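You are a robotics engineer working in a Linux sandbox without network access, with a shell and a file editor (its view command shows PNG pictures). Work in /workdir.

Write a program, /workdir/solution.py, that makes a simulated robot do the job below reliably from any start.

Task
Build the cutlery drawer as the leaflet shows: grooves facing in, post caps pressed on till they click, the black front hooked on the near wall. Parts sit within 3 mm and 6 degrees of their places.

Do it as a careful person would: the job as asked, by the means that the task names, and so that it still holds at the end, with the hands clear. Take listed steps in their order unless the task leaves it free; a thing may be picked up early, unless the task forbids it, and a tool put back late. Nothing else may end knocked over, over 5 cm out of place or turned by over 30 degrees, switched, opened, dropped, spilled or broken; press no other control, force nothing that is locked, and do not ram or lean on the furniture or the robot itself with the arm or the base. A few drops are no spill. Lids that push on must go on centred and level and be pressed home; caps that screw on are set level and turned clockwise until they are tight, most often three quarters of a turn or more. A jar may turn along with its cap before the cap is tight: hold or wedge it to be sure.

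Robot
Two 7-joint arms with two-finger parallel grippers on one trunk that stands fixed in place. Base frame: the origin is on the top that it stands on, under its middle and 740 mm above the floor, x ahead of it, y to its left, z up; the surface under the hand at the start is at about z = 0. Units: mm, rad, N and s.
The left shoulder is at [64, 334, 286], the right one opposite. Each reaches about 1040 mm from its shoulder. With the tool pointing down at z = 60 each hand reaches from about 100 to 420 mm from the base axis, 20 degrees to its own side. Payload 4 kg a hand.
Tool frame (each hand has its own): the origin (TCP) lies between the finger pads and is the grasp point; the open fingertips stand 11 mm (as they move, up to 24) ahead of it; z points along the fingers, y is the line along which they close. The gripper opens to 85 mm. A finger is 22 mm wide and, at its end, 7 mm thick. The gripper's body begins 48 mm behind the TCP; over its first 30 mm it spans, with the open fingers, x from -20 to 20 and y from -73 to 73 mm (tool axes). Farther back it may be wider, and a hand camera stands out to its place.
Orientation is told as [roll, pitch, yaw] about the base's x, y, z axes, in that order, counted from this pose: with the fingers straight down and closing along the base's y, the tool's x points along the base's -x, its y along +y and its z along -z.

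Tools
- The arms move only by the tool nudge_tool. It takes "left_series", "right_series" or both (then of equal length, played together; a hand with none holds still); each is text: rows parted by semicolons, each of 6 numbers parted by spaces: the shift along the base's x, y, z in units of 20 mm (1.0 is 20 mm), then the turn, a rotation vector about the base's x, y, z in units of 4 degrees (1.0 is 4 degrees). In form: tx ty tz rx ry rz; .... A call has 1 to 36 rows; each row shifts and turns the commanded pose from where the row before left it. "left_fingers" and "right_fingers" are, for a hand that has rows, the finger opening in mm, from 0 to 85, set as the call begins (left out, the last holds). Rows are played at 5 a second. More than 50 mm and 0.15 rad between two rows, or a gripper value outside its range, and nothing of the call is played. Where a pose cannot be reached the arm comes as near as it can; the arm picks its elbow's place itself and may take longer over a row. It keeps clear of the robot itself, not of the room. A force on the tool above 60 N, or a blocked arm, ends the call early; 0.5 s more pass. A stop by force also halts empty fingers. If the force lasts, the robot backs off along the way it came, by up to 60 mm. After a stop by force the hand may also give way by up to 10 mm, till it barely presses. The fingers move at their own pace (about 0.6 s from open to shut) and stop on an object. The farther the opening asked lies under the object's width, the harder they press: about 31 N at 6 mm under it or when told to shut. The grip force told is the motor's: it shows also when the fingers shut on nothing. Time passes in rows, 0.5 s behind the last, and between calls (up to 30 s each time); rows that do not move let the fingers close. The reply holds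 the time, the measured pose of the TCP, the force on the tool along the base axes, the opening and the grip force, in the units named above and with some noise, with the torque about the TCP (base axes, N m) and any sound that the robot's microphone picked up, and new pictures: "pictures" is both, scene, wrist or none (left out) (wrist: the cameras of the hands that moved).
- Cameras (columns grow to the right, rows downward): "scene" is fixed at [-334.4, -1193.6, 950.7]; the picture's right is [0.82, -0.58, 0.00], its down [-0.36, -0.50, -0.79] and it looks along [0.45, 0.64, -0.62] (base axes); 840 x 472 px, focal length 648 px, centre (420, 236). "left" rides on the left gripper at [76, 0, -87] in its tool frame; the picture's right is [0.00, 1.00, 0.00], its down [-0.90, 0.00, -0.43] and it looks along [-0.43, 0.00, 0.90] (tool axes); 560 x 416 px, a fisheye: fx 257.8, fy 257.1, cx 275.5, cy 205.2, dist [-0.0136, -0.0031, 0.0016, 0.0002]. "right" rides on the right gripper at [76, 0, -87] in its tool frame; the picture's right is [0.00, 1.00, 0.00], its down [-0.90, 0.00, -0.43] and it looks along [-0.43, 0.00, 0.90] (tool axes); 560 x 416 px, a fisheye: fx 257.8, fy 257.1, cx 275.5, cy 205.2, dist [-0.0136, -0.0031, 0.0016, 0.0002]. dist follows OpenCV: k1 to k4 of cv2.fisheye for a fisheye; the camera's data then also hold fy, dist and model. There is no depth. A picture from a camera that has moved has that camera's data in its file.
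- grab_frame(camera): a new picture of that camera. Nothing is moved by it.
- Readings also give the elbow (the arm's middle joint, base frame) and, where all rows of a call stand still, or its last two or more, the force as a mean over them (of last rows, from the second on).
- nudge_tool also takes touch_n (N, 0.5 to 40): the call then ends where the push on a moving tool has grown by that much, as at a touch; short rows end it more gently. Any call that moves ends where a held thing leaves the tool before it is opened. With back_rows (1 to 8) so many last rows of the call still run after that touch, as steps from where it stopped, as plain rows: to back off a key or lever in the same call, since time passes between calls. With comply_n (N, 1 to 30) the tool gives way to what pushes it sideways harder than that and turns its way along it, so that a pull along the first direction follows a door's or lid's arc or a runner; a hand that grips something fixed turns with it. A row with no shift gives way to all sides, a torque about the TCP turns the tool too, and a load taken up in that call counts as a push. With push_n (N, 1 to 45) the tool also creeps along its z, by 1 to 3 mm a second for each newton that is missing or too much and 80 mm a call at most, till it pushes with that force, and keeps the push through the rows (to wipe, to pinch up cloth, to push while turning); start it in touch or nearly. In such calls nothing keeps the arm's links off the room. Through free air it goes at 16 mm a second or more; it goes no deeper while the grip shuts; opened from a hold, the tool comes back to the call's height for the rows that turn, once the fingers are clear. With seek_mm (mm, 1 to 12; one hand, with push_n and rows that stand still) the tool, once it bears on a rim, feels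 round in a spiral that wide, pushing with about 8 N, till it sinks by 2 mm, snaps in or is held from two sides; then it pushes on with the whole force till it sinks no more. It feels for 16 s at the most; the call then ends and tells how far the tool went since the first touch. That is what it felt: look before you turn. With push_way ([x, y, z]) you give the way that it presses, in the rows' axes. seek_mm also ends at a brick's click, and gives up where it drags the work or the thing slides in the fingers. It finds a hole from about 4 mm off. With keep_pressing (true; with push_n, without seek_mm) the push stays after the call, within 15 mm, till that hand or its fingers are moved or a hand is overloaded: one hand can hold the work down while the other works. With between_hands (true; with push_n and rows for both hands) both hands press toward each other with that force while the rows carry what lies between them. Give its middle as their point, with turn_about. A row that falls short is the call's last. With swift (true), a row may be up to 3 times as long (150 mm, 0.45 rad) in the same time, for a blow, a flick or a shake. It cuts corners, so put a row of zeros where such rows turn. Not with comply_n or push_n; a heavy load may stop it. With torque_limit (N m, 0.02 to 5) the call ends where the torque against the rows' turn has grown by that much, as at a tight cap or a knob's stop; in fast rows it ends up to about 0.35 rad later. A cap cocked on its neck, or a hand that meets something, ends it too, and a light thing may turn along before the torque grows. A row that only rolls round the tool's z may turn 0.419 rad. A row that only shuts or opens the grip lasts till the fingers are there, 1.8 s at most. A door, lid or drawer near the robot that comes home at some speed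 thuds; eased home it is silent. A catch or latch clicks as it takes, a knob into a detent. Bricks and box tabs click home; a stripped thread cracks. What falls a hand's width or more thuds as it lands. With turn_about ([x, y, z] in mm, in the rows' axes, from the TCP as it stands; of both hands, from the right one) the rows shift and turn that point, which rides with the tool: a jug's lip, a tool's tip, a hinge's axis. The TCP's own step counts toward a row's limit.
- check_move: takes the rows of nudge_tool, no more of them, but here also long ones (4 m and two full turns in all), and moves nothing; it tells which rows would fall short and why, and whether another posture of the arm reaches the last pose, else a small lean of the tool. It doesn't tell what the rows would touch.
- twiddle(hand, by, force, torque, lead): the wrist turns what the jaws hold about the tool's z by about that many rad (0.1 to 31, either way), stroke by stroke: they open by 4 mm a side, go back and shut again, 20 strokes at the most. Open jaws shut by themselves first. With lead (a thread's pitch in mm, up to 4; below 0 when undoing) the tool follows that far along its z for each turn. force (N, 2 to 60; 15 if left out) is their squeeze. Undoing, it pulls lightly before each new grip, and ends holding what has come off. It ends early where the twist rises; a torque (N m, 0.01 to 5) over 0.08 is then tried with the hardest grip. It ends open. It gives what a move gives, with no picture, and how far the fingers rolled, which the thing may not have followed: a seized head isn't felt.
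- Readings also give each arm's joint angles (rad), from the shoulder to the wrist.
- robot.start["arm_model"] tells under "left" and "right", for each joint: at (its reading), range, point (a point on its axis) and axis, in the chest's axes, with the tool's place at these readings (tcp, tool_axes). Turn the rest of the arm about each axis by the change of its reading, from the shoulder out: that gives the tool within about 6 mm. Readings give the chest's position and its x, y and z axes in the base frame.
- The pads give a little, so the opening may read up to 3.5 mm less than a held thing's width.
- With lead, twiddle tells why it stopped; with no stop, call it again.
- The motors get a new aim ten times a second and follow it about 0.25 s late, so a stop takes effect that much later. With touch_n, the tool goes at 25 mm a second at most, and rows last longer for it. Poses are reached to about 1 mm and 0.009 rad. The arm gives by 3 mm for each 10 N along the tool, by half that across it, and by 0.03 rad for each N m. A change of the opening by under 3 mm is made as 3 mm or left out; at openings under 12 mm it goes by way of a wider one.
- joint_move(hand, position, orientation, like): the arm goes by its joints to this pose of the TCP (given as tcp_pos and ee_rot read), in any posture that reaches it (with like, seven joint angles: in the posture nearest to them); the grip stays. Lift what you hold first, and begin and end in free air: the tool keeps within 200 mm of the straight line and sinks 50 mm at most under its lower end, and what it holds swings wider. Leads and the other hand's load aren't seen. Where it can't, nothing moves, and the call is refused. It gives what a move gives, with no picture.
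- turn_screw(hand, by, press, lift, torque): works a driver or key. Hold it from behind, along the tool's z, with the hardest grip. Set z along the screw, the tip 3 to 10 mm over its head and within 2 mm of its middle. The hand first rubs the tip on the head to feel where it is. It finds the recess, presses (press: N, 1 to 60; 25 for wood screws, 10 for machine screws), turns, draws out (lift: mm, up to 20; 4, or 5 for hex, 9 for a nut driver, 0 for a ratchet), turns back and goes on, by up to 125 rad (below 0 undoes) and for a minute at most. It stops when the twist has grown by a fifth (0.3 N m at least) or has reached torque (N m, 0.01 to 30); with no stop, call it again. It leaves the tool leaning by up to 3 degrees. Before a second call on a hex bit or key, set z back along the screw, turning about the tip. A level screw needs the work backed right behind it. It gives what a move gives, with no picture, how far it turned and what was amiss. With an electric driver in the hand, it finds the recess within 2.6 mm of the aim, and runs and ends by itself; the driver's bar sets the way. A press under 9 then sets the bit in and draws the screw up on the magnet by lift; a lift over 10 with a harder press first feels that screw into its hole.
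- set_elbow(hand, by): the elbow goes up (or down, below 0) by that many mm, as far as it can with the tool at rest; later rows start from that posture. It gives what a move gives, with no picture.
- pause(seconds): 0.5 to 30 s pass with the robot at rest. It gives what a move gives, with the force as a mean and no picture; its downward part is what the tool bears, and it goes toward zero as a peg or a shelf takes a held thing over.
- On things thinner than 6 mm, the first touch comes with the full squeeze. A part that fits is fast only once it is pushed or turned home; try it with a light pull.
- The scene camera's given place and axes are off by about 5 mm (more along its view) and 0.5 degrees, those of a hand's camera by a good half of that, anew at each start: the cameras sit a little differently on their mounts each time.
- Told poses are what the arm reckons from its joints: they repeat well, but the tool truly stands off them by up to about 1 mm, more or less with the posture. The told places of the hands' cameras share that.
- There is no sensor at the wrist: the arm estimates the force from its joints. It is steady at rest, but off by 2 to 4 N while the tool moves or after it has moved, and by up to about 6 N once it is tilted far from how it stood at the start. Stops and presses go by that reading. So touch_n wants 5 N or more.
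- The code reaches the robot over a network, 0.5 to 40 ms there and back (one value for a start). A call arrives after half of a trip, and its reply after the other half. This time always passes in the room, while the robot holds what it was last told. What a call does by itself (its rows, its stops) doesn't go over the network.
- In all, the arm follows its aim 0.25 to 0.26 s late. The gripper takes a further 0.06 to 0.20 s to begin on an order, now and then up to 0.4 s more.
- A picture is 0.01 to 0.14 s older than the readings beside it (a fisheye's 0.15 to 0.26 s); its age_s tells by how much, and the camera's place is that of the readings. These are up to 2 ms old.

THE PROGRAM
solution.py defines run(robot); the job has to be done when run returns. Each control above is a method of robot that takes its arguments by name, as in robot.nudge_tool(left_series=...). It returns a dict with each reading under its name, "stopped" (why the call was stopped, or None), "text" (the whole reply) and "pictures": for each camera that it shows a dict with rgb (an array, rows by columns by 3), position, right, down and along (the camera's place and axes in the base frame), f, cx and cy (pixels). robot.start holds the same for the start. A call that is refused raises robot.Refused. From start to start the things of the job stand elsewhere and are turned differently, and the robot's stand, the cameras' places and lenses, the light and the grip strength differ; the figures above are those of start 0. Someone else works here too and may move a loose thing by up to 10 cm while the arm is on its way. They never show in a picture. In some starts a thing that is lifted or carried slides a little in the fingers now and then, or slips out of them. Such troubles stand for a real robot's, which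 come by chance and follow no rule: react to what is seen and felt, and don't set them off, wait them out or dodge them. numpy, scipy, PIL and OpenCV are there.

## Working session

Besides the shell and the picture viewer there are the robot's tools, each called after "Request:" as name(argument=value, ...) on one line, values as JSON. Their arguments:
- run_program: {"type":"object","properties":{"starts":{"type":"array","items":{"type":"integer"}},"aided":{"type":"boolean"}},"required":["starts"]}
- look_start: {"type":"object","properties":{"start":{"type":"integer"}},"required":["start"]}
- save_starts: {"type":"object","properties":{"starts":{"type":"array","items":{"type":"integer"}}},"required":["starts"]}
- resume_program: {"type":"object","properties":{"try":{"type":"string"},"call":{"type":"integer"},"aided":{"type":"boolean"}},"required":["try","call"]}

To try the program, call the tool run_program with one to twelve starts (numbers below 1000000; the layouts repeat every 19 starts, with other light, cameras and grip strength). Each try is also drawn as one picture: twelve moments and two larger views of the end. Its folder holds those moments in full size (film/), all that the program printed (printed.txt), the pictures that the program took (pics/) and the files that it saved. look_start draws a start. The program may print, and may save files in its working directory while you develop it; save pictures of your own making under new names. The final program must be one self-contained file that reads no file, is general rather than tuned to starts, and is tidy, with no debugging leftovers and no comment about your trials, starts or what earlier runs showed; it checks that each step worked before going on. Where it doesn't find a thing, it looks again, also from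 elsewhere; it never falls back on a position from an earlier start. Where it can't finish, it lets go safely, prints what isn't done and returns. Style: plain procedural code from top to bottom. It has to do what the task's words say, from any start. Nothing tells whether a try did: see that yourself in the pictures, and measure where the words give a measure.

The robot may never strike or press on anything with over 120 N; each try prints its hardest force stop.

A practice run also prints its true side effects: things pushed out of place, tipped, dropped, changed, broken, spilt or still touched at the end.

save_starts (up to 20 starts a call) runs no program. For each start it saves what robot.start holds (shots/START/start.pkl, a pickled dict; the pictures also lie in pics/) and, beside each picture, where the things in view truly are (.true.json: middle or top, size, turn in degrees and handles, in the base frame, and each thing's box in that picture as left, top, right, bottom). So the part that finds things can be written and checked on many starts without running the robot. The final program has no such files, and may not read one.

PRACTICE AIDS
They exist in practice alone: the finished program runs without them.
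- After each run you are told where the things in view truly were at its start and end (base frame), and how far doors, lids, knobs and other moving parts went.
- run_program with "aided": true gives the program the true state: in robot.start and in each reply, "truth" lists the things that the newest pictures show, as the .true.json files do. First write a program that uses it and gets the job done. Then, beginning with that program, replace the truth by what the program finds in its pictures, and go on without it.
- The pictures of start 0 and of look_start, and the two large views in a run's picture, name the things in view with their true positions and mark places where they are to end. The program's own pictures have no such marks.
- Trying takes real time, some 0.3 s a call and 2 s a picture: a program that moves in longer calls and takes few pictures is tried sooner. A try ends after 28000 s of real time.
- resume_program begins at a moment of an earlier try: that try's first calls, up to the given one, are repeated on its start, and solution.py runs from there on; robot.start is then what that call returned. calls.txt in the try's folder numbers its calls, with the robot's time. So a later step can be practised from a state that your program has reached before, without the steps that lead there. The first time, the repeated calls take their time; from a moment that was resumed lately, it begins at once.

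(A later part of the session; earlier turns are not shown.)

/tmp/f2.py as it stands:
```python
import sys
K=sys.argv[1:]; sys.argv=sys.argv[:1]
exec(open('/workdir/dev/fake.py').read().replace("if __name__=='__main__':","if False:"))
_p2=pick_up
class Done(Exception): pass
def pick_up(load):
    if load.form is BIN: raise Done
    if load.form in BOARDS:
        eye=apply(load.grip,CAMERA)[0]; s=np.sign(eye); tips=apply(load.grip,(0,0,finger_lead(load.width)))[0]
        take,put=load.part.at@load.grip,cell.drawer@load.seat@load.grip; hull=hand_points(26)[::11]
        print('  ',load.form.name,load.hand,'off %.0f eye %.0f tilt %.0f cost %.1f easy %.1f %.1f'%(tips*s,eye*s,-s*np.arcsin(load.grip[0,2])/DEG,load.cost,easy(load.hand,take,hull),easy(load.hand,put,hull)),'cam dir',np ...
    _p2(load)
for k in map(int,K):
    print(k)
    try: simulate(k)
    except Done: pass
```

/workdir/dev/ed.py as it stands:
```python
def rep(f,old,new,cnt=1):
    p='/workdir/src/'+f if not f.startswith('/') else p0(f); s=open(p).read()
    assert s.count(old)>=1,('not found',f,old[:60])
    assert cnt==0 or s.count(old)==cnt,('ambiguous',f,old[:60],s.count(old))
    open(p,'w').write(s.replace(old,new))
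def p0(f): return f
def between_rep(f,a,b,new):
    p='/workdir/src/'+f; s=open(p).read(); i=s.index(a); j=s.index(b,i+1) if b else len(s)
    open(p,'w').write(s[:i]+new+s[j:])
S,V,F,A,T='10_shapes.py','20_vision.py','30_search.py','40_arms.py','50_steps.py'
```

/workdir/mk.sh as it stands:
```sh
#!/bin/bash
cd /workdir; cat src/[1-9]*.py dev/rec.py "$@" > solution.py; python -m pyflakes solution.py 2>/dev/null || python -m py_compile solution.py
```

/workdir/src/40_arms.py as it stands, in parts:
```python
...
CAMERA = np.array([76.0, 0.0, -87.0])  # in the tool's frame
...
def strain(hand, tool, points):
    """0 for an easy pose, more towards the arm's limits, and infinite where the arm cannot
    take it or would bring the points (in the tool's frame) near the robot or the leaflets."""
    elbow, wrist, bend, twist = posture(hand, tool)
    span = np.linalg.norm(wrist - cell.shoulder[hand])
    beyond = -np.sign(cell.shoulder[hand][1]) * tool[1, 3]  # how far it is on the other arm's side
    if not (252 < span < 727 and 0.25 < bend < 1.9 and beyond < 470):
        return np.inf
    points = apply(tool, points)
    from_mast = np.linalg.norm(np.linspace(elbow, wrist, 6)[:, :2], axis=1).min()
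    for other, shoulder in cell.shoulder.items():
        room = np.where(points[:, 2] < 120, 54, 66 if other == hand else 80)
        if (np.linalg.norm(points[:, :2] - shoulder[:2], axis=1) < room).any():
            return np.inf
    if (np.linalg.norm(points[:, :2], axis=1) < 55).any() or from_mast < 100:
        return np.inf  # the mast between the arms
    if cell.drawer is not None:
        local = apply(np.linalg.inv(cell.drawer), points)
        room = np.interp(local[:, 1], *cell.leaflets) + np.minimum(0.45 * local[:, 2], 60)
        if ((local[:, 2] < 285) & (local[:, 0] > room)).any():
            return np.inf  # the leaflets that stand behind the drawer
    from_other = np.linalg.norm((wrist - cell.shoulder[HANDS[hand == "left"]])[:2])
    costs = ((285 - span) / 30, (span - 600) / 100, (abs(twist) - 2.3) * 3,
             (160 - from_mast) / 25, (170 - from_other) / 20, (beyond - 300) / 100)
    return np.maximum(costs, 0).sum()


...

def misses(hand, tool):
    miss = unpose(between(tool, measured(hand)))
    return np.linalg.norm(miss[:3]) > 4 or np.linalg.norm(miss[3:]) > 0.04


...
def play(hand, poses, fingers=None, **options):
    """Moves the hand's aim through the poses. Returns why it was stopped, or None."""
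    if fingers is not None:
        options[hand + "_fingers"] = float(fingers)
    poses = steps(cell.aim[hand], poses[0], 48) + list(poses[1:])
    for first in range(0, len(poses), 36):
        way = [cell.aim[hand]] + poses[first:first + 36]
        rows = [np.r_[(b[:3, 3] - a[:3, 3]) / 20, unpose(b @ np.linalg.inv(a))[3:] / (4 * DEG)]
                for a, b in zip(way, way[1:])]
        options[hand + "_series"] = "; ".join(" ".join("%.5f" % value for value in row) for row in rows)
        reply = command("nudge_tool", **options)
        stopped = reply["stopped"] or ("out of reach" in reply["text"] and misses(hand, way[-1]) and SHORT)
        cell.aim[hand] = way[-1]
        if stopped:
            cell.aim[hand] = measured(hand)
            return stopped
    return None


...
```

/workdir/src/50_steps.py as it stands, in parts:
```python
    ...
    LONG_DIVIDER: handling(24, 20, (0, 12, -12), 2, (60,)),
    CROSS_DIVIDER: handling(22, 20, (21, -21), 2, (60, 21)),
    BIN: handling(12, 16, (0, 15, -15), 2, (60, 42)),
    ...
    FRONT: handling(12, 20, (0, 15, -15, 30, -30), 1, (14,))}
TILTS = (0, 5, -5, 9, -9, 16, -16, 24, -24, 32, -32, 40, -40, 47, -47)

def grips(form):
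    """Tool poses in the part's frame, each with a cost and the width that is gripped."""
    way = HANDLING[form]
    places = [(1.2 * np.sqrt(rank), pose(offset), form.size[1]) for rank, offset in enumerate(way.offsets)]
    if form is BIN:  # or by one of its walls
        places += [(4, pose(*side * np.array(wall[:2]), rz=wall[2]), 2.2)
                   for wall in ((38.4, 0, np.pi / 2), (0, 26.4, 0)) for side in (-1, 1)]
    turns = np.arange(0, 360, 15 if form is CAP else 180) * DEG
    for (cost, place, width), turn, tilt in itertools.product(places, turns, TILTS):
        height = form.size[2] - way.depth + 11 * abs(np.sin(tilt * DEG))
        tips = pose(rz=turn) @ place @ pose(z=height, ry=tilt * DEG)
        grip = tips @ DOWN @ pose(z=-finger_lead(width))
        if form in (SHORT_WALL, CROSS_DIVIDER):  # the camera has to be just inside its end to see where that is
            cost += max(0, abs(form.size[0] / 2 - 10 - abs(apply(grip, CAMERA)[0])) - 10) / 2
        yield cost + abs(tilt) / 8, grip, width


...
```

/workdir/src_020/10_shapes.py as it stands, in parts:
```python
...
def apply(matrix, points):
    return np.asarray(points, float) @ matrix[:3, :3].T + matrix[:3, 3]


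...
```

```bash
cd /workdir; export OMP_NUM_THREADS=1; sed -i 's/def misses(hand, tool)/def short_of(hand, tool)/; s/and misses(hand, way/and short_of(hand, way/' src/40_arms.py; ./mk.sh; python /tmp/f2.py 0 1 5 | grep -E "cross|short|^[0-9]" | cut -c1-80; (python dev/fake.py 0 2 3 7 8 15 18 5 1 4 > /tmp/o1 &  python dev/fake.py 6 9 10 11 12 13 14 16 17 > /tmp/o2; wait); cat /tmp/o1 /tmp/o2
```

```text
0
   short wall right off -6 eye 70 tilt 0 cost -1.1 easy 0.3 0.0 cam dir [ 1. -0.
   short wall right off -6 eye 79 tilt 5 cost -0.8 easy 0.1 0.0 cam dir [1. 0.] 
   cross divider right off -21 eye 71 tilt 9 cost 0.9 easy 0.0 0.0 cam dir [1. 0
   cross divider right off -21 eye 71 tilt 9 cost 0.9 easy 0.0 0.0 cam dir [1. 0
   cross divider right off 21 eye 87 tilt -5 cost -0.7 easy 0.0 0.0 cam dir [1. 
1
   short wall left off -6 eye 70 tilt 0 cost -1.3 easy 0.0 0.0 cam dir [ 1. -0.]
   short wall left off -6 eye 70 tilt -0 cost -1.5 easy 0.0 0.0 cam dir [1. 0.] 
   cross divider left off 21 eye 87 tilt -5 cost -0.8 easy 0.0 0.0 cam dir [1. 0
   cross divider left off 21 eye 87 tilt -5 cost -0.8 easy 0.0 0.0 cam dir [1. 0
   cross divider left off 21 eye 87 tilt -5 cost -0.8 easy 0.0 0.0 cam dir [1. 0
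5
   short wall left off -6 eye 70 tilt 0 cost -1.3 easy 0.0 0.0 cam dir [ 1. -0.]
   short wall left off -6 eye 70 tilt -0 cost -1.5 easy 0.0 0.0 cam dir [1. 0.] 
   cross divider left off 21 eye 87 tilt -5 cost -0.8 easy 0.0 0.0 cam dir [1. 0
   cross divider left off 21 eye 87 tilt -5 cost -0.8 easy 0.0 0.0 cam dir [1. 0
   cross divider right off 21 eye 87 tilt -5 cost -0.1 easy 0.0 0.8 cam dir [1. 
0 r0 l0 r0 r5 r0 r9 r9 r5 r0 r0 l9 r24 l5 r24 l0 | t 675 cpu 23
2 r0 l0 r0 r5 r0 r9 r9 r5 r0 r0 l16 r24 l9 r16 l0 | t 673 cpu 17
3 r0 l0 r0 r5 r0 r9 r9 r5 r0 r0 l16 r24 l5 r24 l0 | t 671 cpu 14
7 r0 l0 r0 r5 r0 r9 r9 r5 r0 r0 l24 r24 l9 r16 l0 | t 680 cpu 15
8 r0 l0 r0 r5 r0 r9 r9 r5 r0 r0 l5 r32 l16 r16 l0 | t 672 cpu 17
15 r0 l0 r0 r5 r0 r9 r9 r5 r0 r0 l16 r9 l0 r24 l0 | t 674 cpu 19
18 r0 l0 r0 r5 r0 r9 r9 r5 r0 r0 l9 r9 l16 r16 l0 | t 670 cpu 19
5 l0 l5 l0 l0 l0 l5 l5 r5 lp24 l0 l16 r5 r24 r0 l5 | t 642 cpu 17
1 l0 l0 l0 l0 l0 l5 l5 l5 l0 r0 l9 r0 r5 r0 l0 | t 639 cpu 23
4 l0 l0 l0 l0 l0 l5 l5 l5 l0 l9 l0 r5 r9 r0 l0 | t 617 cpu 25
6 l0 l0 l0 l0 l0 l5 l5 l5 l0 l0 l5 r0 r5 r0 l0 | t 617 cpu 26
9 l0 l0 l0 l0 l0 l5 l5 l5 l0 r0 l0 r0 r9 r0 l0 | t 636 cpu 26
10 l0 l0 l0 l0 l0 l5 l5 l5 l0 r0 l16 r0 r5 r0 l0 | t 634 cpu 24
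11 l0 l0 l0 l0 l0 l5 l5 l5 r0 r0 l0 r0 r5 r0 l0 | t 637 cpu 28
12 l0 l0 l0 l0 l0 l5 l5 l5 l0 r0 l0 r0 r16 r0 l0 | t 630 cpu 23
13 l0 l0 l0 l0 l0 l5 l5 l5 l0 r0 l5 r5 r9 r0 l0 | t 635 cpu 25
14 l0 l0 l0 l0 l0 l5 l5 l5 l0 r0 l5 r0 r9 r0 l0 | t 638 cpu 24
16 l0 l0 l0 l0 l0 l5 l5 l5 l0 r0 l24 r9 r9 r0 l0 | t 641 cpu 51
17 l0 l0 l0 l0 l0 l5 l5 l5 l0 r0 l5 r0 r0 r0 l0 | t 635 cpu 26
```

```bash
cd /workdir; export OMP_NUM_THREADS=1; cat > /tmp/p2.py <<'E'
exec(open('/workdir/dev/ed.py').read())
rep(T,'(21, -21), 2, (60, 21)','(19, 22), 2, (60, 21)')
rep(T,'TILTS = (0, 5,','TILTS = (0, 2.5, -2.5, 5,')
rep(T,'''  # the camera has to be just inside its end to see where that is
            cost += max(0, abs(form.size[0] / 2 - 10 - abs(apply(grip, CAMERA)[0])) - 10) / 2''','''  # from beyond its end, the camera sees less well where that is
            cost += max(0, abs(apply(grip, CAMERA)[0]) - form.size[0] / 2) / 3''')
rep(A,'0.25 < bend < 1.9','0.2 < bend < 1.9')
E
python /tmp/p2.py; ./mk.sh; python /tmp/f2.py 0 1 5 | grep -E "cross|short|^[0-9]" | cut -c1-80
```

```text
0
   short wall right off -6 eye 70 tilt 0 cost -1.1 easy 0.3 0.0 cam dir [ 1. -0.
   short wall right off -6 eye 79 tilt 5 cost -0.8 easy 0.1 0.0 cam dir [1. 0.] 
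   cross divider right off 19 eye 85 tilt -5 cost -0.7 easy 0.0 0.1 cam dir [1. 
   cross divider right off 19 eye 85 tilt -5 cost -0.8 easy 0.0 0.0 cam dir [1. 
   cross divider right off 19 eye 85 tilt -5 cost -0.7 easy 0.0 0.0 cam dir [1. 
1
   short wall left off -6 eye 70 tilt 0 cost -1.3 easy 0.0 0.0 cam dir [ 1. -0.]
   short wall left off -6 eye 70 tilt -0 cost -1.5 easy 0.0 0.0 cam dir [1. 0.] 
   cross divider left off 19 eye 85 tilt -5 cost -0.8 easy 0.0 0.0 cam dir [1. 0
   cross divider left off 19 eye 85 tilt -5 cost -0.8 easy 0.0 0.0 cam dir [1. 0
   cross divider left off 19 eye 85 tilt -5 cost -0.8 easy 0.0 0.0 cam dir [1. 0
5
   short wall left off -6 eye 70 tilt 0 cost -1.3 easy 0.0 0.0 cam dir [ 1. -0.]
   short wall left off -6 eye 70 tilt -0 cost -1.5 easy 0.0 0.0 cam dir [1. 0.] 
   cross divider left off 19 eye 85 tilt -5 cost -0.8 easy 0.0 0.0 cam dir [1. 0
   cross divider left off 19 eye 85 tilt -5 cost -0.8 easy 0.0 0.0 cam dir [1. 0
   cross divider left off 19 eye 85 tilt -5 cost -0.8 easy 0.0 0.0 cam dir [1. 0
```

```bash
cd /workdir; export OMP_NUM_THREADS=1; cat > /tmp/p3.py <<'E'
exec(open('/workdir/dev/ed.py').read())
rep(A,'(abs(twist) - 2.3) * 3,\n','(0.3 - bend) * 8, (abs(twist) - 2.3) * 3,\n')
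E
python /tmp/p3.py; ./mk.sh; python /tmp/f2.py 0 | grep -E "cross|short|^[0-9]" | cut -c1-80;  (python dev/fake.py 0 7 5 > /tmp/o1 &  python dev/fake.py 3 8 16 > /tmp/o2; wait); cat /tmp/o1 /tmp/o2
```

```text
0
   short wall right off -6 eye 70 tilt 0 cost -1.1 easy 0.3 0.0 cam dir [ 1. -0.
   short wall right off -6 eye 79 tilt 5 cost -0.8 easy 0.1 0.0 cam dir [1. 0.] 
   cross divider right off 19 eye 90 tilt -2 cost -0.4 easy 0.0 0.2 cam dir [1. 
   cross divider right off 19 eye 90 tilt -2 cost -0.4 easy 0.0 0.1 cam dir [1. 
   cross divider right off 19 eye 90 tilt -2 cost -0.5 easy 0.0 0.0 cam dir [1. 
0 r0 l0 r0 r5 r0 r2 r2 r2 r2 r0 l9 r24 l5 r24 l0 | t 674 cpu 20
7 r0 l0 r0 r5 r0 r2 r2 r2 r2 r0 l24 r24 l9 r16 l0 | t 680 cpu 19
5 l0 l5 l0 l0 l0 l5 l2 l2 lp24 l0 l16 r5 r24 r0 l5 | t 623 cpu 21
3 r0 l0 r0 r5 r0 r2 r2 r2 r2 r0 l16 r24 l5 r24 l0 | t 671 cpu 16
8 r0 l0 r0 r5 r0 r2 r2 r2 r2 r0 l16 r32 l3 r16 l0 | t 666 cpu 25
16 l0 l0 l0 l0 l0 l5 l5 l5 l0 r0 l24 r9 r9 r0 l0 | t 642 cpu 67
```

Request:
run_program(starts=[90,91,92,93,94,95,96,97,98,99,100,102], aided=true)

```text
start 90: the program ran to its end; ended at 1098 s after 554 calls; force stops 0; side effects: none; picture: runs/022_start90/film.png
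truly, at the start (base frame, mm): long drawer wall middle [340.0, 495.0, 34.0], turned -90.0 degrees; short drawer wall middle [310.0, -30.0, 34.0], turned 180.0 degrees; drawer bin middle [464.0, -33.0, 28.0], turned 12.0 degrees; long drawer wall middle [395.0, 495.0, 34.0], turned -90.0 degrees; short drawer wall middle [310.0, -74.0, 34.0], turned 180.0 degrees; drawer bin middle [465.0, -249.0, 28.0], turned 111.0 degrees; long divider middle [450.0, 495.0, 25.0], turned -90.0 degrees; cross divider middle [310.0, -118.0, 25.0], turned 0.0 degrees; cross divider middle [310.0, -162.0, 25.0], turned 0.0 degrees; cross divider middle [310.0, -206.0, 25.0], turned 0.0 degrees; hook-on drawer front middle [262.0, 495.0, 44.0], turned -90.0 degrees; post cap middle [249.0, 251.0, 8.0], turned 123.0 degrees; post cap middle [189.0, 267.0, 8.0], turned -90.0 degrees; post cap middle [220.0, 162.0, 8.0], turned 25.0 degrees; post cap middle [230.0, 90.0, 8.0], turned -97.0 degrees; drawer bottom middle [390.0, 170.0, 40.0], turned -90.0 degrees
truly, at the end (base frame, mm): long drawer wall middle [299.0, 170.0, 42.0], turned 90.0 degrees; short drawer wall middle [388.0, 39.0, 42.0], turned 180.0 degrees; drawer bin middle [345.0, 201.0, 40.0], turned 90.0 degrees; long drawer wall middle [480.0, 169.0, 42.0], turned -90.0 degrees; short drawer wall middle [390.0, 300.0, 42.0], turned 0.0 degrees; drawer bin middle [434.0, 139.0, 40.0], turned 90.0 degrees; long divider middle [389.0, 170.0, 33.0], turned -90.0 degrees; cross divider middle [389.0, 170.0, 33.0], turned 0.0 degrees; cross divider middle [390.0, 233.0, 33.0], turned 0.0 degrees; cross divider middle [389.0, 105.0, 33.0], turned 0.0 degrees; hook-on drawer front middle [275.0, 170.0, 47.0], turned -90.0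 degrees; post cap middle [299.0, 40.0, 80.0], turned 93.0 degrees; post cap middle [299.0, 300.0, 80.0], turned -119.0 degrees; post cap middle [479.0, 40.0, 80.0], turned -9.0 degrees; post cap middle [479.0, 300.0, 80.0], turned -40.0 degrees; side sprayer middle [473.0, 800.0, 73.0], turned -90.0 degrees

start 91: the program ran to its end; ended at 987 s after 500 calls; force stops 0; side effects: none; picture: runs/022_start91/film.png
truly, at the start (base frame, mm): long drawer wall middle [289.0, 77.0, 34.0], turned -89.0 degrees; short drawer wall middle [260.0, -480.0, 34.0], turned 180.0 degrees; drawer bin middle [399.0, -509.0, 28.0], turned 11.0 degrees; long drawer wall middle [345.0, 45.0, 34.0], turned -90.0 degrees; short drawer wall middle [260.0, -524.0, 34.0], turned 180.0 degrees; drawer bin middle [256.0, -790.0, 28.0], turned 1.0 degrees; long divider middle [400.0, 45.0, 25.0], turned -90.0 degrees; cross divider middle [260.0, -568.0, 25.0], turned 0.0 degrees; cross divider middle [260.0, -612.0, 25.0], turned 0.0 degrees; cross divider middle [260.0, -656.0, 25.0], turned 0.0 degrees; hook-on drawer front middle [212.0, 45.0, 44.0], turned -90.0 degrees; post cap middle [125.0, -190.0, 8.0], turned 103.0 degrees; post cap middle [199.0, -155.0, 8.0], turned 52.0 degrees; post cap middle [189.0, -210.0, 8.0], turned -100.0 degrees; post cap middle [167.0, -315.0, 8.0], turned -95.0 degrees; drawer leaflet middle [573.0, 3.0, 133.0], turned -95.0 degrees
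truly, at the end (base frame, mm): long drawer wall middle [430.0, -281.0, 42.0], turned -90.0 degrees; short drawer wall middle [341.0, -411.0, 42.0], turned -180.0 degrees; drawer bin middle [295.0, -249.0, 40.0], turned 91.0 degrees; long drawer wall middle [249.0, -280.0, 42.0], turned 90.0 degrees; short drawer wall middle [339.0, -150.0, 42.0], turned 0.0 degrees; drawer bin middle [385.0, -312.0, 40.0], turned 91.0 degrees; long divider middle [340.0, -281.0, 33.0], turned -90.0 degrees; cross divider middle [340.0, -281.0, 33.0], turned 0.0 degrees; cross divider middle [340.0, -344.0, 33.0], turned 0.0 degrees; cross divider middle [339.0, -216.0, 33.0], turned 0.0 degrees; hook-on drawer front middle [226.0, -281.0, 48.0], turned -90.0 degrees; post cap middle [251.0, -411.0, 80.0], turned 13.0 degrees; post cap middle [431.0, -410.0, 80.0], turned -3.0 degrees; post cap middle [249.0, -151.0, 80.0], turned -103.0 degrees; gooseneck spout middle [425.0, 489.0, 95.0], turned 0.0 degrees; cold lever middle [292.0, 518.0, 15.0], turned -98.0 degrees

start 92: the program ran to its end; ended at 956 s after 476 calls; force stops 0; side effects: none; picture: runs/022_start92/film.png
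truly, at the start (base frame, mm): long drawer wall middle [340.0, 495.0, 34.0], turned -90.0 degrees; short drawer wall middle [310.0, -30.0, 34.0], turned 180.0 degrees; drawer bin middle [465.0, -97.0, 28.0], turned 104.0 degrees; long drawer wall middle [505.0, 517.0, 30.0], turned -89.0 degrees; short drawer wall middle [310.0, -74.0, 34.0], turned 180.0 degrees; drawer bin middle [448.0, -201.0, 28.0], turned 11.0 degrees; long divider middle [450.0, 495.0, 25.0], turned -90.0 degrees; cross divider middle [310.0, -118.0, 25.0], turned 0.0 degrees; cross divider middle [310.0, -162.0, 25.0], turned 0.0 degrees; cross divider middle [310.0, -206.0, 25.0], turned 0.0 degrees; hook-on drawer front middle [262.0, 495.0, 44.0], turned -90.0 degrees; post cap middle [172.0, 246.0, 8.0], turned 3.0 degrees; post cap middle [167.0, 183.0, 8.0], turned -116.0 degrees; post cap middle [198.0, 130.0, 8.0], turned -112.0 degrees; post cap middle [257.0, 29.0, 8.0], turned 84.0 degrees; side sprayer middle [473.0, 800.0, 73.0], turned -90.0 degrees
truly, at the end (base frame, mm): long drawer wall middle [299.0, 168.0, 42.0], turned 90.0 degrees; short drawer wall middle [389.0, 39.0, 42.0], turned -180.0 degrees; drawer bin middle [346.0, 200.0, 40.0], turned 90.0 degrees; long drawer wall middle [480.0, 169.0, 42.0], turned -90.0 degrees; short drawer wall middle [390.0, 300.0, 42.0], turned 0.0 degrees; drawer bin middle [435.0, 138.0, 40.0], turned 90.0 degrees; long divider middle [390.0, 168.0, 33.0], turned -90.0 degrees; cross divider middle [390.0, 105.0, 33.0], turned 0.0 degrees; cross divider middle [390.0, 169.0, 33.0], turned 0.0 degrees; cross divider middle [390.0, 232.0, 33.0], turned 0.0 degrees; hook-on drawer front middle [276.0, 168.0, 47.0], turned -90.0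 degrees; post cap middle [300.0, 39.0, 80.0], turned -25.0 degrees; post cap middle [299.0, 299.0, 80.0], turned 153.0 degrees; post cap middle [480.0, 40.0, 80.0], turned -141.0 degrees; post cap middle [479.0, 300.0, 80.0], turned 138.0 degrees; side sprayer middle [473.0, 800.0, 73.0], turned -90.0 degrees

start 93: the program ran to its end; ended at 1164 s after 590 calls; force stops 0; side effects: none; picture: runs/022_start93/film.png
truly, at the start (base frame, mm): long drawer wall middle [340.0, 495.0, 34.0], turned -90.0 degrees; short drawer wall middle [310.0, -30.0, 34.0], turned 180.0 degrees; drawer bin middle [122.0, 74.0, 28.0], turned -18.0 degrees; long drawer wall middle [395.0, 495.0, 34.0], turned -90.0 degrees; short drawer wall middle [310.0, -74.0, 34.0], turned 180.0 degrees; drawer bin middle [452.0, -292.0, 28.0], turned -74.0 degrees; long divider middle [450.0, 495.0, 25.0], turned -90.0 degrees; cross divider middle [310.0, -118.0, 25.0], turned 0.0 degrees; cross divider middle [310.0, -162.0, 25.0], turned 0.0 degrees; cross divider middle [310.0, -206.0, 25.0], turned 0.0 degrees; hook-on drawer front middle [262.0, 495.0, 44.0], turned -90.0 degrees; post cap middle [223.0, 282.0, 8.0], turned 40.0 degrees; post cap middle [215.0, 230.0, 8.0], turned -7.0 degrees; post cap middle [256.0, 138.0, 8.0], turned -107.0 degrees; post cap middle [216.0, 84.0, 8.0], turned -68.0 degrees; drawer leaflet middle [632.0, 463.0, 133.0], turned -89.0 degrees
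truly, at the end (base frame, mm): long drawer wall middle [299.0, 170.0, 42.0], turned 90.0 degrees; short drawer wall middle [389.0, 39.0, 42.0], turned 180.0 degrees; drawer bin middle [346.0, 202.0, 40.0], turned 90.0 degrees; long drawer wall middle [480.0, 169.0, 42.0], turned -90.0 degrees; short drawer wall middle [390.0, 300.0, 42.0], turned 0.0 degrees; drawer bin middle [434.0, 139.0, 40.0], turned -90.0 degrees; long divider middle [389.0, 170.0, 33.0], turned -90.0 degrees; cross divider middle [389.0, 170.0, 33.0], turned 0.0 degrees; cross divider middle [390.0, 233.0, 33.0], turned 0.0 degrees; cross divider middle [389.0, 105.0, 33.0], turned 0.0 degrees; hook-on drawer front middle [275.0, 170.0, 47.0], turned -90.0 degrees; post cap middle [479.0, 39.0, 80.0], turned 6.0 degrees; post cap middle [300.0, 300.0, 80.0], turned -68.0 degrees; post cap middle [299.0, 40.0, 80.0], turned -106.0 degrees; post cap middle [480.0, 299.0, 80.0], turned -8.0 degrees; side sprayer middle [473.0, 800.0, 73.0], turned -90.0 degrees

start 94: the program ran to its end; ended at 897 s after 460 calls; force stops 0; side effects: none; picture: runs/022_start94/film.png
truly, at the start (base frame, mm): long drawer wall middle [290.0, 45.0, 34.0], turned -90.0 degrees; short drawer wall middle [260.0, -480.0, 34.0], turned 180.0 degrees; drawer bin middle [414.0, -518.0, 28.0], turned 13.0 degrees; long drawer wall middle [345.0, 45.0, 34.0], turned -90.0 degrees; short drawer wall middle [260.0, -524.0, 34.0], turned 180.0 degrees; drawer bin middle [408.0, -734.0, 28.0], turned -149.0 degrees; long divider middle [400.0, 45.0, 25.0], turned -90.0 degrees; cross divider middle [260.0, -568.0, 25.0], turned 0.0 degrees; cross divider middle [260.0, -612.0, 25.0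], turned 0.0 degrees; cross divider middle [260.0, -656.0, 25.0], turned 0.0 degrees; hook-on drawer front middle [212.0, 45.0, 44.0], turned -90.0 degrees; post cap middle [154.0, -163.0, 8.0], turned -162.0 degrees; post cap middle [202.0, -158.0, 8.0], turned -86.0 degrees; post cap middle [162.0, -265.0, 8.0], turned 36.0 degrees; post cap middle [150.0, -328.0, 8.0], turned -76.0 degrees; drawer leaflet middle [584.0, -20.0, 133.0], turned -90.0 degrees
truly, at the end (base frame, mm): long drawer wall middle [431.0, -282.0, 42.0], turned -90.0 degrees; short drawer wall middle [342.0, -150.0, 42.0], turned 0.0 degrees; drawer bin middle [297.0, -249.0, 40.0], turned 89.0 degrees; long drawer wall middle [250.0, -280.0, 42.0], turned 90.0 degrees; short drawer wall middle [339.0, -411.0, 42.0], turned 180.0 degrees; drawer bin middle [385.0, -314.0, 40.0], turned -90.0 degrees; long divider middle [340.0, -281.0, 33.0], turned -91.0 degrees; cross divider middle [340.0, -281.0, 33.0], turned -1.0 degrees; cross divider middle [341.0, -217.0, 33.0], turned -1.0 degrees; cross divider middle [340.0, -345.0, 33.0], turned -1.0 degrees; hook-on drawer front middle [226.0, -280.0, 47.0], turned -90.0 degrees; post cap middle [250.0, -410.0, 80.0], turned 137.0 degrees; post cap middle [430.0, -411.0, 80.0], turned -145.0 degrees; post cap middle [251.0, -150.0, 80.0], turned 35.0 degrees; post cap middle [431.0, -151.0, 80.0], turned -17.0 degrees; gooseneck spout middle [425.0, 489.0, 95.0], turned 0.0 degrees

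start 95: the program ran to its end; ended at 970 s after 492 calls; force stops 0; side effects: none; picture: runs/022_start95/film.png
truly, at the start (base frame, mm): long drawer wall middle [290.0, 45.0, 34.0], turned -90.0 degrees; short drawer wall middle [260.0, -480.0, 34.0], turned 180.0 degrees; drawer bin middle [404.0, -544.0, 28.0], turned 1.0 degrees; long drawer wall middle [345.0, 45.0, 34.0], turned -90.0 degrees; short drawer wall middle [260.0, -524.0, 34.0], turned 180.0 degrees; drawer bin middle [316.0, -754.0, 28.0], turned -170.0 degrees; long divider middle [400.0, 45.0, 25.0], turned -90.0 degrees; cross divider middle [260.0, -568.0, 25.0], turned 0.0 degrees; cross divider middle [260.0, -612.0, 25.0], turned 0.0 degrees; cross divider middle [260.0, -656.0, 25.0], turned 0.0 degrees; hook-on drawer front middle [212.0, 45.0, 44.0], turned -90.0 degrees; post cap middle [183.0, -135.0, 8.0], turned -37.0 degrees; post cap middle [167.0, -263.0, 8.0], turned -142.0 degrees; post cap middle [129.0, -199.0, 8.0], turned -96.0 degrees; post cap middle [155.0, -422.0, 8.0], turned -99.0 degrees; drawer leaflet middle [602.0, -77.0, 133.0], turned -91.0 degrees
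truly, at the end (base frame, mm): long drawer wall middle [430.0, -282.0, 42.0], turned -90.0 degrees; short drawer wall middle [341.0, -151.0, 42.0], turned 0.0 degrees; drawer bin middle [297.0, -249.0, 40.0], turned 90.0 degrees; long drawer wall middle [250.0, -281.0, 42.0], turned 90.0 degrees; short drawer wall middle [340.0, -411.0, 42.0], turned 180.0 degrees; drawer bin middle [384.0, -313.0, 40.0], turned -90.0 degrees; long divider middle [340.0, -282.0, 33.0], turned -90.0 degrees; cross divider middle [340.0, -217.0, 33.0], turned 0.0 degrees; cross divider middle [340.0, -281.0, 33.0], turned 0.0 degrees; cross divider middle [340.0, -346.0, 33.0], turned 0.0 degrees; hook-on drawer front middle [226.0, -282.0, 47.0], turned -90.0 degrees; post cap middle [430.0, -411.0, 80.0], turned -127.0 degrees; post cap middle [430.0, -151.0, 80.0], turned -82.0 degrees; post cap middle [250.0, -151.0, 80.0], turned -96.0 degrees; post cap middle [250.0, -411.0, 80.0], turned -70.0 degrees; gooseneck spout middle [425.0, 489.0, 95.0], turned 0.0 degrees

start 96: the program ran to its end; ended at 950 s after 482 calls; force stops 0; side effects: none; picture: runs/022_start96/film.png
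truly, at the start (base frame, mm): long drawer wall middle [340.0, 495.0, 34.0], turned -90.0 degrees; short drawer wall middle [310.0, -30.0, 34.0], turned 180.0 degrees; drawer bin middle [274.0, -301.0, 28.0], turned 138.0 degrees; long drawer wall middle [395.0, 495.0, 34.0], turned -90.0 degrees; short drawer wall middle [310.0, -74.0, 34.0], turned 180.0 degrees; drawer bin middle [441.0, -243.0, 28.0], turned 180.0 degrees; long divider middle [450.0, 495.0, 25.0], turned -90.0 degrees; cross divider middle [310.0, -118.0, 25.0], turned 0.0 degrees; cross divider middle [310.0, -162.0, 25.0], turned 0.0 degrees; cross divider middle [310.0, -206.0, 25.0], turned 0.0 degrees; hook-on drawer front middle [262.0, 495.0, 44.0], turned -90.0 degrees; post cap middle [219.0, 272.0, 8.0], turned -124.0 degrees; post cap middle [186.0, 219.0, 8.0], turned -121.0 degrees; post cap middle [162.0, 147.0, 8.0], turned 109.0 degrees; post cap middle [223.0, 170.0, 8.0], turned 23.0 degrees; side sprayer middle [473.0, 800.0, 73.0], turned -90.0 degrees
truly, at the end (base frame, mm): long drawer wall middle [300.0, 170.0, 42.0], turned 90.0 degrees; short drawer wall middle [390.0, 39.0, 42.0], turned -180.0 degrees; drawer bin middle [346.0, 201.0, 40.0], turned 90.0 degrees; long drawer wall middle [481.0, 169.0, 42.0], turned -90.0 degrees; short drawer wall middle [390.0, 299.0, 42.0], turned 0.0 degrees; drawer bin middle [435.0, 138.0, 40.0], turned -90.0 degrees; long divider middle [390.0, 169.0, 33.0], turned -90.0 degrees; cross divider middle [390.0, 169.0, 33.0], turned 0.0 degrees; cross divider middle [390.0, 105.0, 33.0], turned 0.0 degrees; cross divider middle [391.0, 233.0, 33.0], turned 0.0 degrees; hook-on drawer front middle [277.0, 169.0, 48.0], turned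 -90.0 degrees; post cap middle [300.0, 39.0, 80.0], turned -155.0 degrees; post cap middle [300.0, 299.0, 80.0], turned 179.0 degrees; post cap middle [480.0, 299.0, 80.0], turned -132.0 degrees; post cap middle [480.0, 39.0, 80.0], turned -9.0 degrees; side sprayer middle [473.0, 800.0, 73.0], turned -90.0 degrees

start 97: the program ran to its end; ended at 898 s after 461 calls; force stops 0; side effects: none; picture: runs/022_start97/film.png
truly, at the start (base frame, mm): long drawer wall middle [290.0, 45.0, 34.0], turned -90.0 degrees; short drawer wall middle [260.0, -480.0, 34.0], turned 180.0 degrees; drawer bin middle [282.0, -768.0, 28.0], turned 160.0 degrees; long drawer wall middle [345.0, 45.0, 34.0], turned -90.0 degrees; short drawer wall middle [260.0, -524.0, 34.0], turned 180.0 degrees; drawer bin middle [400.0, -728.0, 28.0], turned -41.0 degrees; long divider middle [400.0, 45.0, 25.0], turned -90.0 degrees; cross divider middle [260.0, -568.0, 25.0], turned 0.0 degrees; cross divider middle [260.0, -612.0, 25.0], turned 0.0 degrees; cross divider middle [260.0, -656.0, 25.0], turned 0.0 degrees; hook-on drawer front middle [212.0, 45.0, 44.0], turned -90.0 degrees; post cap middle [152.0, -160.0, 8.0], turned -87.0 degrees; post cap middle [164.0, -234.0, 8.0], turned -113.0 degrees; post cap middle [121.0, -265.0, 8.0], turned -90.0 degrees; post cap middle [186.0, -358.0, 8.0], turned -61.0 degrees; drawer leaflet middle [568.0, 23.0, 133.0], turned -91.0 degrees
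truly, at the end (base frame, mm): long drawer wall middle [430.0, -281.0, 42.0], turned -90.0 degrees; short drawer wall middle [339.0, -411.0, 42.0], turned -180.0 degrees; drawer bin middle [297.0, -249.0, 40.0], turned -90.0 degrees; long drawer wall middle [249.0, -281.0, 42.0], turned 90.0 degrees; short drawer wall middle [340.0, -151.0, 42.0], turned 0.0 degrees; drawer bin middle [384.0, -312.0, 40.0], turned -90.0 degrees; long divider middle [339.0, -281.0, 33.0], turned -90.0 degrees; cross divider middle [339.0, -345.0, 33.0], turned 0.0 degrees; cross divider middle [340.0, -281.0, 33.0], turned 0.0 degrees; cross divider middle [340.0, -218.0, 33.0], turned 0.0 degrees; hook-on drawer front middle [225.0, -282.0, 47.0], turned -90.0 degrees; post cap middle [250.0, -411.0, 80.0], turned -147.0 degrees; post cap middle [250.0, -151.0, 80.0], turned -111.0 degrees; post cap middle [430.0, -151.0, 80.0], turned -44.0 degrees; post cap middle [430.0, -411.0, 80.0], turned -148.0 degrees; gooseneck spout middle [425.0, 489.0, 95.0], turned 0.0 degrees

start 98: the program ran to its end; ended at 991 s after 493 calls; force stops 0; side effects: none; picture: runs/022_start98/film.png
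truly, at the start (base frame, mm): long drawer wall middle [290.0, 45.0, 34.0], turned -90.0 degrees; short drawer wall middle [260.0, -480.0, 34.0], turned 180.0 degrees; drawer bin middle [424.0, -491.0, 28.0], turned -11.0 degrees; long drawer wall middle [345.0, 45.0, 34.0], turned -90.0 degrees; short drawer wall middle [260.0, -524.0, 34.0], turned 180.0 degrees; drawer bin middle [387.0, -774.0, 28.0], turned -27.0 degrees; long divider middle [400.0, 45.0, 25.0], turned -90.0 degrees; cross divider middle [260.0, -568.0, 25.0], turned 0.0 degrees; cross divider middle [260.0, -612.0, 25.0], turned 0.0 degrees; cross divider middle [260.0, -656.0, 25.0], turned 0.0 degrees; hook-on drawer front middle [212.0, 45.0, 44.0], turned -90.0 degrees; post cap middle [108.0, -201.0, 8.0], turned -162.0 degrees; post cap middle [195.0, -216.0, 8.0], turned -79.0 degrees; post cap middle [146.0, -303.0, 8.0], turned -84.0 degrees; post cap middle [162.0, -416.0, 8.0], turned -121.0 degrees; drawer leaflet middle [569.0, -70.0, 133.0], turned -94.0 degrees
truly, at the end (base frame, mm): long drawer wall middle [430.0, -282.0, 42.0], turned -90.0 degrees; short drawer wall middle [339.0, -411.0, 42.0], turned -180.0 degrees; drawer bin middle [295.0, -250.0, 40.0], turned 90.0 degrees; long drawer wall middle [249.0, -282.0, 42.0], turned 90.0 degrees; short drawer wall middle [339.0, -151.0, 42.0], turned 0.0 degrees; drawer bin middle [383.0, -312.0, 40.0], turned -90.0 degrees; long divider middle [339.0, -282.0, 33.0], turned -90.0 degrees; cross divider middle [339.0, -218.0, 33.0], turned 0.0 degrees; cross divider middle [339.0, -281.0, 33.0], turned 0.0 degrees; cross divider middle [339.0, -345.0, 33.0], turned 0.0 degrees; hook-on drawer front middle [225.0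, -281.0, 47.0], turned -90.0 degrees; post cap middle [249.0, -411.0, 80.0], turned 110.0 degrees; post cap middle [249.0, -151.0, 80.0], turned -80.0 degrees; post cap middle [429.0, -151.0, 80.0], turned -28.0 degrees; post cap middle [429.0, -411.0, 80.0], turned -152.0 degrees; gooseneck spout middle [425.0, 489.0, 95.0], turned 0.0 degrees

start 99: the program ran to its end; ended at 1014 s after 507 calls; force stops 0; side effects: none; picture: runs/022_start99/film.png
truly, at the start (base frame, mm): long drawer wall middle [340.0, 495.0, 34.0], turned -90.0 degrees; short drawer wall middle [310.0, -30.0, 34.0], turned 180.0 degrees; drawer bin middle [442.0, -95.0, 28.0], turned -1.0 degrees; long drawer wall middle [395.0, 495.0, 34.0], turned -90.0 degrees; short drawer wall middle [310.0, -74.0, 34.0], turned 180.0 degrees; drawer bin middle [153.0, -211.0, 28.0], turned -90.0 degrees; long divider middle [450.0, 495.0, 25.0], turned -90.0 degrees; cross divider middle [310.0, -118.0, 25.0], turned 0.0 degrees; cross divider middle [310.0, -162.0, 25.0], turned 0.0 degrees; cross divider middle [310.0, -206.0, 25.0], turned 0.0 degrees; hook-on drawer front middle [262.0, 495.0, 44.0], turned -90.0 degrees; post cap middle [226.0, 284.0, 8.0], turned -103.0 degrees; post cap middle [186.0, 221.0, 8.0], turned -55.0 degrees; post cap middle [260.0, 53.0, 8.0], turned -96.0 degrees; post cap middle [154.0, 131.0, 8.0], turned -96.0 degrees; drawer leaflet middle [618.0, 455.0, 133.0], turned -90.0 degrees
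truly, at the end (base frame, mm): long drawer wall middle [299.0, 171.0, 42.0], turned 90.0 degrees; short drawer wall middle [388.0, 40.0, 42.0], turned -180.0 degrees; drawer bin middle [345.0, 202.0, 40.0], turned 90.0 degrees; long drawer wall middle [480.0, 169.0, 42.0], turned -90.0 degrees; short drawer wall middle [389.0, 300.0, 42.0], turned 0.0 degrees; drawer bin middle [433.0, 138.0, 40.0], turned -90.0 degrees; long divider middle [389.0, 170.0, 33.0], turned -90.0 degrees; cross divider middle [390.0, 234.0, 33.0], turned -1.0 degrees; cross divider middle [389.0, 106.0, 33.0], turned -1.0 degrees; cross divider middle [389.0, 170.0, 33.0], turned 0.0 degrees; hook-on drawer front middle [275.0, 170.0, 48.0], turned -90.0 degrees; post cap middle [479.0, 40.0, 80.0], turned -133.0 degrees; post cap middle [299.0, 41.0, 80.0], turned -81.0 degrees; post cap middle [479.0, 300.0, 80.0], turned -32.0 degrees; post cap middle [299.0, 301.0, 80.0], turned -156.0 degrees; side sprayer middle [473.0, 800.0, 73.0], turned -90.0 degrees

start 100: the program ran to its end; ended at 965 s after 496 calls; force stops 0; side effects: none; picture: runs/022_start100/film.png
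truly, at the start (base frame, mm): long drawer wall middle [290.0, 545.0, 34.0], turned -90.0 degrees; short drawer wall middle [260.0, 20.0, 34.0], turned 180.0 degrees; drawer bin middle [14.0, 123.0, 28.0], turned -39.0 degrees; long drawer wall middle [345.0, 545.0, 34.0], turned -90.0 degrees; short drawer wall middle [260.0, -24.0, 34.0], turned 180.0 degrees; drawer bin middle [415.0, -135.0, 28.0], turned -157.0 degrees; long divider middle [400.0, 545.0, 25.0], turned -90.0 degrees; cross divider middle [260.0, -68.0, 25.0], turned 0.0 degrees; cross divider middle [260.0, -112.0, 25.0], turned 0.0 degrees; cross divider middle [260.0, -156.0, 25.0], turned 0.0 degrees; hook-on drawer front middle [212.0, 545.0, 44.0], turned -90.0 degrees; post cap middle [194.0, 288.0, 8.0], turned -56.0 degrees; post cap middle [122.0, 232.0, 8.0], turned -64.0 degrees; post cap middle [192.0, 204.0, 8.0], turned -114.0 degrees; post cap middle [132.0, 178.0, 8.0], turned 116.0 degrees; carton leaflet middle [576.0, -15.0, 133.0], turned 90.0 degrees
truly, at the end (base frame, mm): long drawer wall middle [250.0, 220.0, 42.0], turned 90.0 degrees; short drawer wall middle [340.0, 89.0, 42.0], turned 180.0 degrees; drawer bin middle [297.0, 252.0, 40.0], turned -90.0 degrees; long drawer wall middle [431.0, 218.0, 42.0], turned -90.0 degrees; short drawer wall middle [341.0, 350.0, 42.0], turned 0.0 degrees; drawer bin middle [385.0, 186.0, 40.0], turned -90.0 degrees; long divider middle [340.0, 219.0, 33.0], turned -90.0 degrees; cross divider middle [340.0, 219.0, 33.0], turned 0.0 degrees; cross divider middle [340.0, 283.0, 33.0], turned -1.0 degrees; cross divider middle [340.0, 155.0, 33.0], turned -1.0 degrees; hook-on drawer front middle [226.0, 220.0, 48.0], turned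 -90.0 degrees; post cap middle [430.0, 89.0, 80.0], turned -85.0 degrees; post cap middle [250.0, 349.0, 80.0], turned -94.0 degrees; post cap middle [250.0, 89.0, 80.0], turned -117.0 degrees; post cap middle [430.0, 349.0, 80.0], turned -128.0 degrees; side sprayer middle [423.0, 850.0, 73.0], turned -90.0 degrees

start 102: the program ran to its end; ended at 959 s after 493 calls; force stops 0; side effects: none; picture: runs/022_start102/film.png
truly, at the start (base frame, mm): long drawer wall middle [290.0, 45.0, 34.0], turned -90.0 degrees; short drawer wall middle [260.0, -480.0, 34.0], turned 180.0 degrees; drawer bin middle [416.0, -493.0, 28.0], turned -174.0 degrees; long drawer wall middle [345.0, 45.0, 34.0], turned -90.0 degrees; short drawer wall middle [260.0, -524.0, 34.0], turned 180.0 degrees; drawer bin middle [323.0, -748.0, 28.0], turned -81.0 degrees; long divider middle [400.0, 45.0, 25.0], turned -90.0 degrees; cross divider middle [260.0, -568.0, 25.0], turned 0.0 degrees; cross divider middle [260.0, -612.0, 25.0], turned 0.0 degrees; cross divider middle [260.0, -656.0, 25.0], turned 0.0 degrees; hook-on drawer front middle [212.0, 45.0, 44.0], turned -90.0 degrees; post cap middle [145.0, -170.0, 8.0], turned -56.0 degrees; post cap middle [162.0, -232.0, 8.0], turned -77.0 degrees; post cap middle [108.0, -254.0, 8.0], turned 173.0 degrees; post cap middle [185.0, -336.0, 8.0], turned -95.0 degrees; drawer leaflet middle [576.0, -10.0, 133.0], turned -95.0 degrees
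truly, at the end (base frame, mm): long drawer wall middle [431.0, -282.0, 42.0], turned -90.0 degrees; short drawer wall middle [341.0, -150.0, 42.0], turned 0.0 degrees; drawer bin middle [297.0, -249.0, 40.0], turned -90.0 degrees; long drawer wall middle [250.0, -281.0, 42.0], turned 90.0 degrees; short drawer wall middle [339.0, -411.0, 42.0], turned 180.0 degrees; drawer bin middle [384.0, -313.0, 40.0], turned -90.0 degrees; long divider middle [340.0, -281.0, 33.0], turned -90.0 degrees; cross divider middle [340.0, -217.0, 33.0], turned 0.0 degrees; cross divider middle [340.0, -281.0, 33.0], turned 0.0 degrees; cross divider middle [339.0, -345.0, 33.0], turned 0.0 degrees; hook-on drawer front middle [226.0, -280.0, 48.0], turned -90.0 degrees; post cap middle [250.0, -410.0, 80.0], turned -142.0 degrees; post cap middle [251.0, -150.0, 80.0], turned -79.0 degrees; post cap middle [430.0, -411.0, 80.0], turned -37.0 degrees; post cap middle [431.0, -151.0, 80.0], turned -65.0 degrees; gooseneck spout middle [425.0, 489.0, 95.0], turned 0.0 degrees
```

```bash
cd /workdir; cp -r src src_022; python dev/ev2.py 022_start; grep -h "seek_mm\|push_n" runs/022_start*/log.txt | sed -E 's/.*\} //; s/\[-?[0-9.]+, -?[0-9.]+, -?[0-9.]+\]//; s/(left|right)//g' | sort | uniq -c; for k in runs/022_start*; do grep "# sag" $k/log.txt | awk '{printf "%s ", $3}'; echo; done; grep -c "# unwind" runs/022_start*/log.txt | grep -v ":0"
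```

```text
--- 022_start100
2 sw t212: <<the left hand did not get there (stopped in row 5 (left hand): the held thing left the tool>> 
   v33 L sw[263 32 46] (0 -0 90) s1.27 T d[1 -2 0] t0 z16-76 R:sw l10 sd0 
   v37 L sw[259 17 34] (0 0 90) s1.13 T d[1 -2 0] t0 z4-64
--- 022_start102
3 sw t291: <<sw has slid in the fingers>> sd-0
--- 022_start90
2 sw t208: <<the left hand did not get there (stopped in row 7 (left hand): the held thing left the tool>> 
   v33 L sw[348 107 41] (-0 -1 89) s1.16 T d[1 0 0] t0 z12-72 R:sw l10 <<sw is not in the fingers>> 
   v41 L sw[348 107 42] (0 -2 88) s1.19 T d[2 0 0] t0 z12-72 R:sw l10 sd-0 
   v45 L sw[309 -75 34] (0 0 90) s1.19 T d[-2 -1 1] t0 z4-64
--- 022_start91
0 lw t88: <<lw does not go into its place>> sd-0
--- 022_start92
6 cd t435: <<cd has slid in the fingers>> sd1
--- 022_start93
2 sw t209: <<the left hand did not get there (stopped in row 9 (left hand): the held thing left the tool>> 
   v33 L sw[353 140 42] (0 0 89) s1.17 T d[-1 0 0] t0 z12-72 R:sw r10 <<the right hand did not get there (it fell short)>> 
   v37 L sw[353 140 42] (0 0 90) s1.17 T d[-1 0 1] t0 z12-72 R:sw l10 sd1 
   v41 L sw[308 -73 33] (0 0 90) s1.14 T d[0 0 0] t0 z4-64
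11 pc t910: <<pc is not in the fingers>> 
   v89 L pc[148 244 7] (-0 8 82) s1.09 T d[0 1 -1] t0 z0-15
--- 022_start94
--- 022_start95
14 f t860: <<f is not in the fingers>> 
   v81 L f[215 43 43] (-0 0 89) s1.09 T d[4 1 -1] t0 z4-84
--- 022_start96
9 b t614: <<the right hand did not get there (it fell short)>> sd-0
--- 022_start97
--- 022_start98
1 lw t168: <<lw does not go into its place>> sd-1
--- 022_start99
9 b t618: <<the fingers met something on their way to b>> 
   v67 L b[196 -272 28] (-0 -0 90) s1.29 T d[-1 0 0] t0 z0-56
     48 ['the  tool went since the first touch: ', 'heard: snap', 'stopped in row 5 ( hand): it sank and bears again, or is held from two sides']
-0.0 -0.32 -0.03 0.11 -0.18 1.07 -0.04 -0.54 
0.02 0.39 -0.03 -3.33 -0.25 -0.37 -0.22 -0.12 -0.67 
-0.17 0.1 0.06 -0.25 -0.02 -0.72 0.06 0.05 
0.21 0.13 0.08 -0.16 -0.04 -0.09 0.17 0.1 -0.31 
3.99 0.21 5.24 -0.48 0.14 0.33 -2.56 -0.51 -2.02 
-0.18 0.05 5.0 -0.04 4.16 -0.24 1.14 -0.24 
0.09 -0.29 0.37 0.13 0.02 -0.97 0.07 -0.22 
4.88 -0.22 -0.07 0.17 0.02 -1.24 -0.07 -0.76 
0.07 0.14 0.15 -0.13 -0.73 -0.74 0.19 0.29 
-0.03 0.15 0.16 -0.11 0.19 0.24 -0.17 -0.1 
0.25 0.25 -0.03 -0.04 0.03 0.13 -0.1 -0.34 -0.3 
-0.05 0.07 -1.13 -0.2 -0.74 -0.11 -0.1 -0.16 
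runs/022_start92/log.txt:1
runs/022_start93/log.txt:1
runs/022_start96/log.txt:3
runs/022_start99/log.txt:1
```

```bash
cd /workdir; for k in 90 93 100; do awk '/===== 2/{p=1} /LOST/{p=0} p' runs/022_start$k/log.txt | sed -E 's/ +/ /g; s/ E [0-9]+ J [^{[]*//' | cut -c1-260 | tail -6; done; cat /tmp/sl.py | head -30; python /tmp/sl.py '02[02]_*'
```

```text
 226.4 l 3 to [316.4 -74. 64.3] err [0.6 0.2 0.3] [-0. 0. -0.1] F [-1.2, 1.8, 0.0] M [-0.12, -0.1, 0.16] w 10.0
 228.2 l 6 to [316.4 -74. 164.3] err [0.6 0.3 0.3] [ 0. 0.1 -0.1] F [-1.3, 2.0, -1.5] M [-0.1, -0.22, 0.08] w 10.0
# elbow [-112. -58. 30.]
 232.3 l 9 to [336.6 49.7 168.6] err [-0.5 0.7 0.2] [-0.2 0.1 -0.3] F [0.1, 1.3, -1.6] M [-0.18, 0.06, -0.03] w 10.0
 234.0 l 9 to [359.4 188.8 168.6] err [ -8.4 -46.2 0.9] [ -0.5 0.1 -21.7] F [-0.9, 0.8, -1.6] M [0.07, -0.21, 0.02] w 0.8['heard: thud', 'stopped in row 7 (left hand): the held thing left the tool']
# TROUBLE the left hand did not get there (stopped in row 7 (left hand): the held thing left the tool; the commanded pose is now the measured one)
 220.2 l 3 to [315.1 -73.6 64.4] err [0.4 0.9 0. ] [-0.3 0.1 0.1] F [0.4, 0.9, 0.4] M [-0.23, 0.21, 0.27] w 10.0
 221.9 l 6 to [315.1 -73.6 164.4] err [0.5 0.4 0.6] [-0.3 0.1 0.1] F [-0.4, 0.8, -3.1] M [-0.09, 0.0, 0.13] w 10.0
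# elbow [-82. -45. 16.]
 226.2 l 9 to [335.6 49.9 168.5] err [0.3 0.6 0.5] [-0. -0.5 0.1] F [1.0, 0.6, -1.8] M [-0.14, 0.15, -0.06] w 10.0
 228.4 l 9 to [358.6 188.9 168.5] err [ -1.1 -15.3 0. ] [-0.1 -0. -7.1] F [0.1, -1.5, 0.3] M [0.29, -0.03, -0.17] w 2.5['heard: thud', 'stopped in row 9 (left hand): the held thing left the tool']
# TROUBLE the left hand did not get there (stopped in row 9 (left hand): the held thing left the tool; the commanded pose is now the measured one)
 221.1 l 8 to [266. 18.3 64.4] err [ 0.2 -0.1 0.2] [-0.1 0.3 -0.1] F [-0.8, -0.6, 0.3] M [0.01, -0.05, 0.21] w 28.1{'touch_n': 7} 
 222.4 l 3 to [266. 18.3 64.4] err [ 0.2 -0. 0.2] [-0.1 0.2 -0.1] F [-0.9, -0.3, 0.3] M [0.02, -0.06, 0.21] w 9.9
 224.1 l 6 to [266. 18.3 164.4] err [-0.1 0.8 0.7] [-0.1 0.3 0. ] F [0.8, -3.8, -1.0] M [0.53, 0.01, 0.1] w 9.9
# elbow [-72. -42. 10.]
 226.7 l 9 to [286.9 127.9 168.9] err [-13.2 -68.5 -0.1] [ -0.2 -0.2 -35.9] F [-0.7, -1.5, -0.2] M [0.2, -0.13, 0.16] w 1.5['stopped in row 5 (left hand): the held thing left the tool']
# TROUBLE the left hand did not get there (stopped in row 5 (left hand): the held thing left the tool; the commanded pose is now the measured one)
import glob,re,numpy as np,sys
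tot=0
for f in sorted(glob.glob('/workdir/runs/%s_*/log.txt'%sys.argv[1])):
    form=None; prev=None; grab=None; n=0; out=[]
    for l in open(f):
        if l.startswith('====='): form=' '.join(l.split()[2:-3])
        m=re.match(r'\s+([\d.]+) ([lr]) (\d+) to \[(.*?)\] err \[(.*?)\].* w ([\d.]+)',l)
        if not m: continue
        t=float(m[1]); p=np.array(m[4].split(),float)+np.array(m[5].split(),float); w=float(m[6])
        if prev and m[3]=='3' and prev[2]-w>8 and np.linalg.norm(prev[1]-p)<3: grab=(t,p); n+=1
        if 'left the tool' in l and grab: out.append('%s dt%.1f up%d xy%d'%(form[:7],t-grab[0]-.5,p[2]-grab[1][2],np.linalg.norm((p-grab[1])[:2])))
        prev=(t,p,w)
    tot+=n
    if out: print(f.split('/')[3],n,'; '.join(out))
print(tot)
0
```

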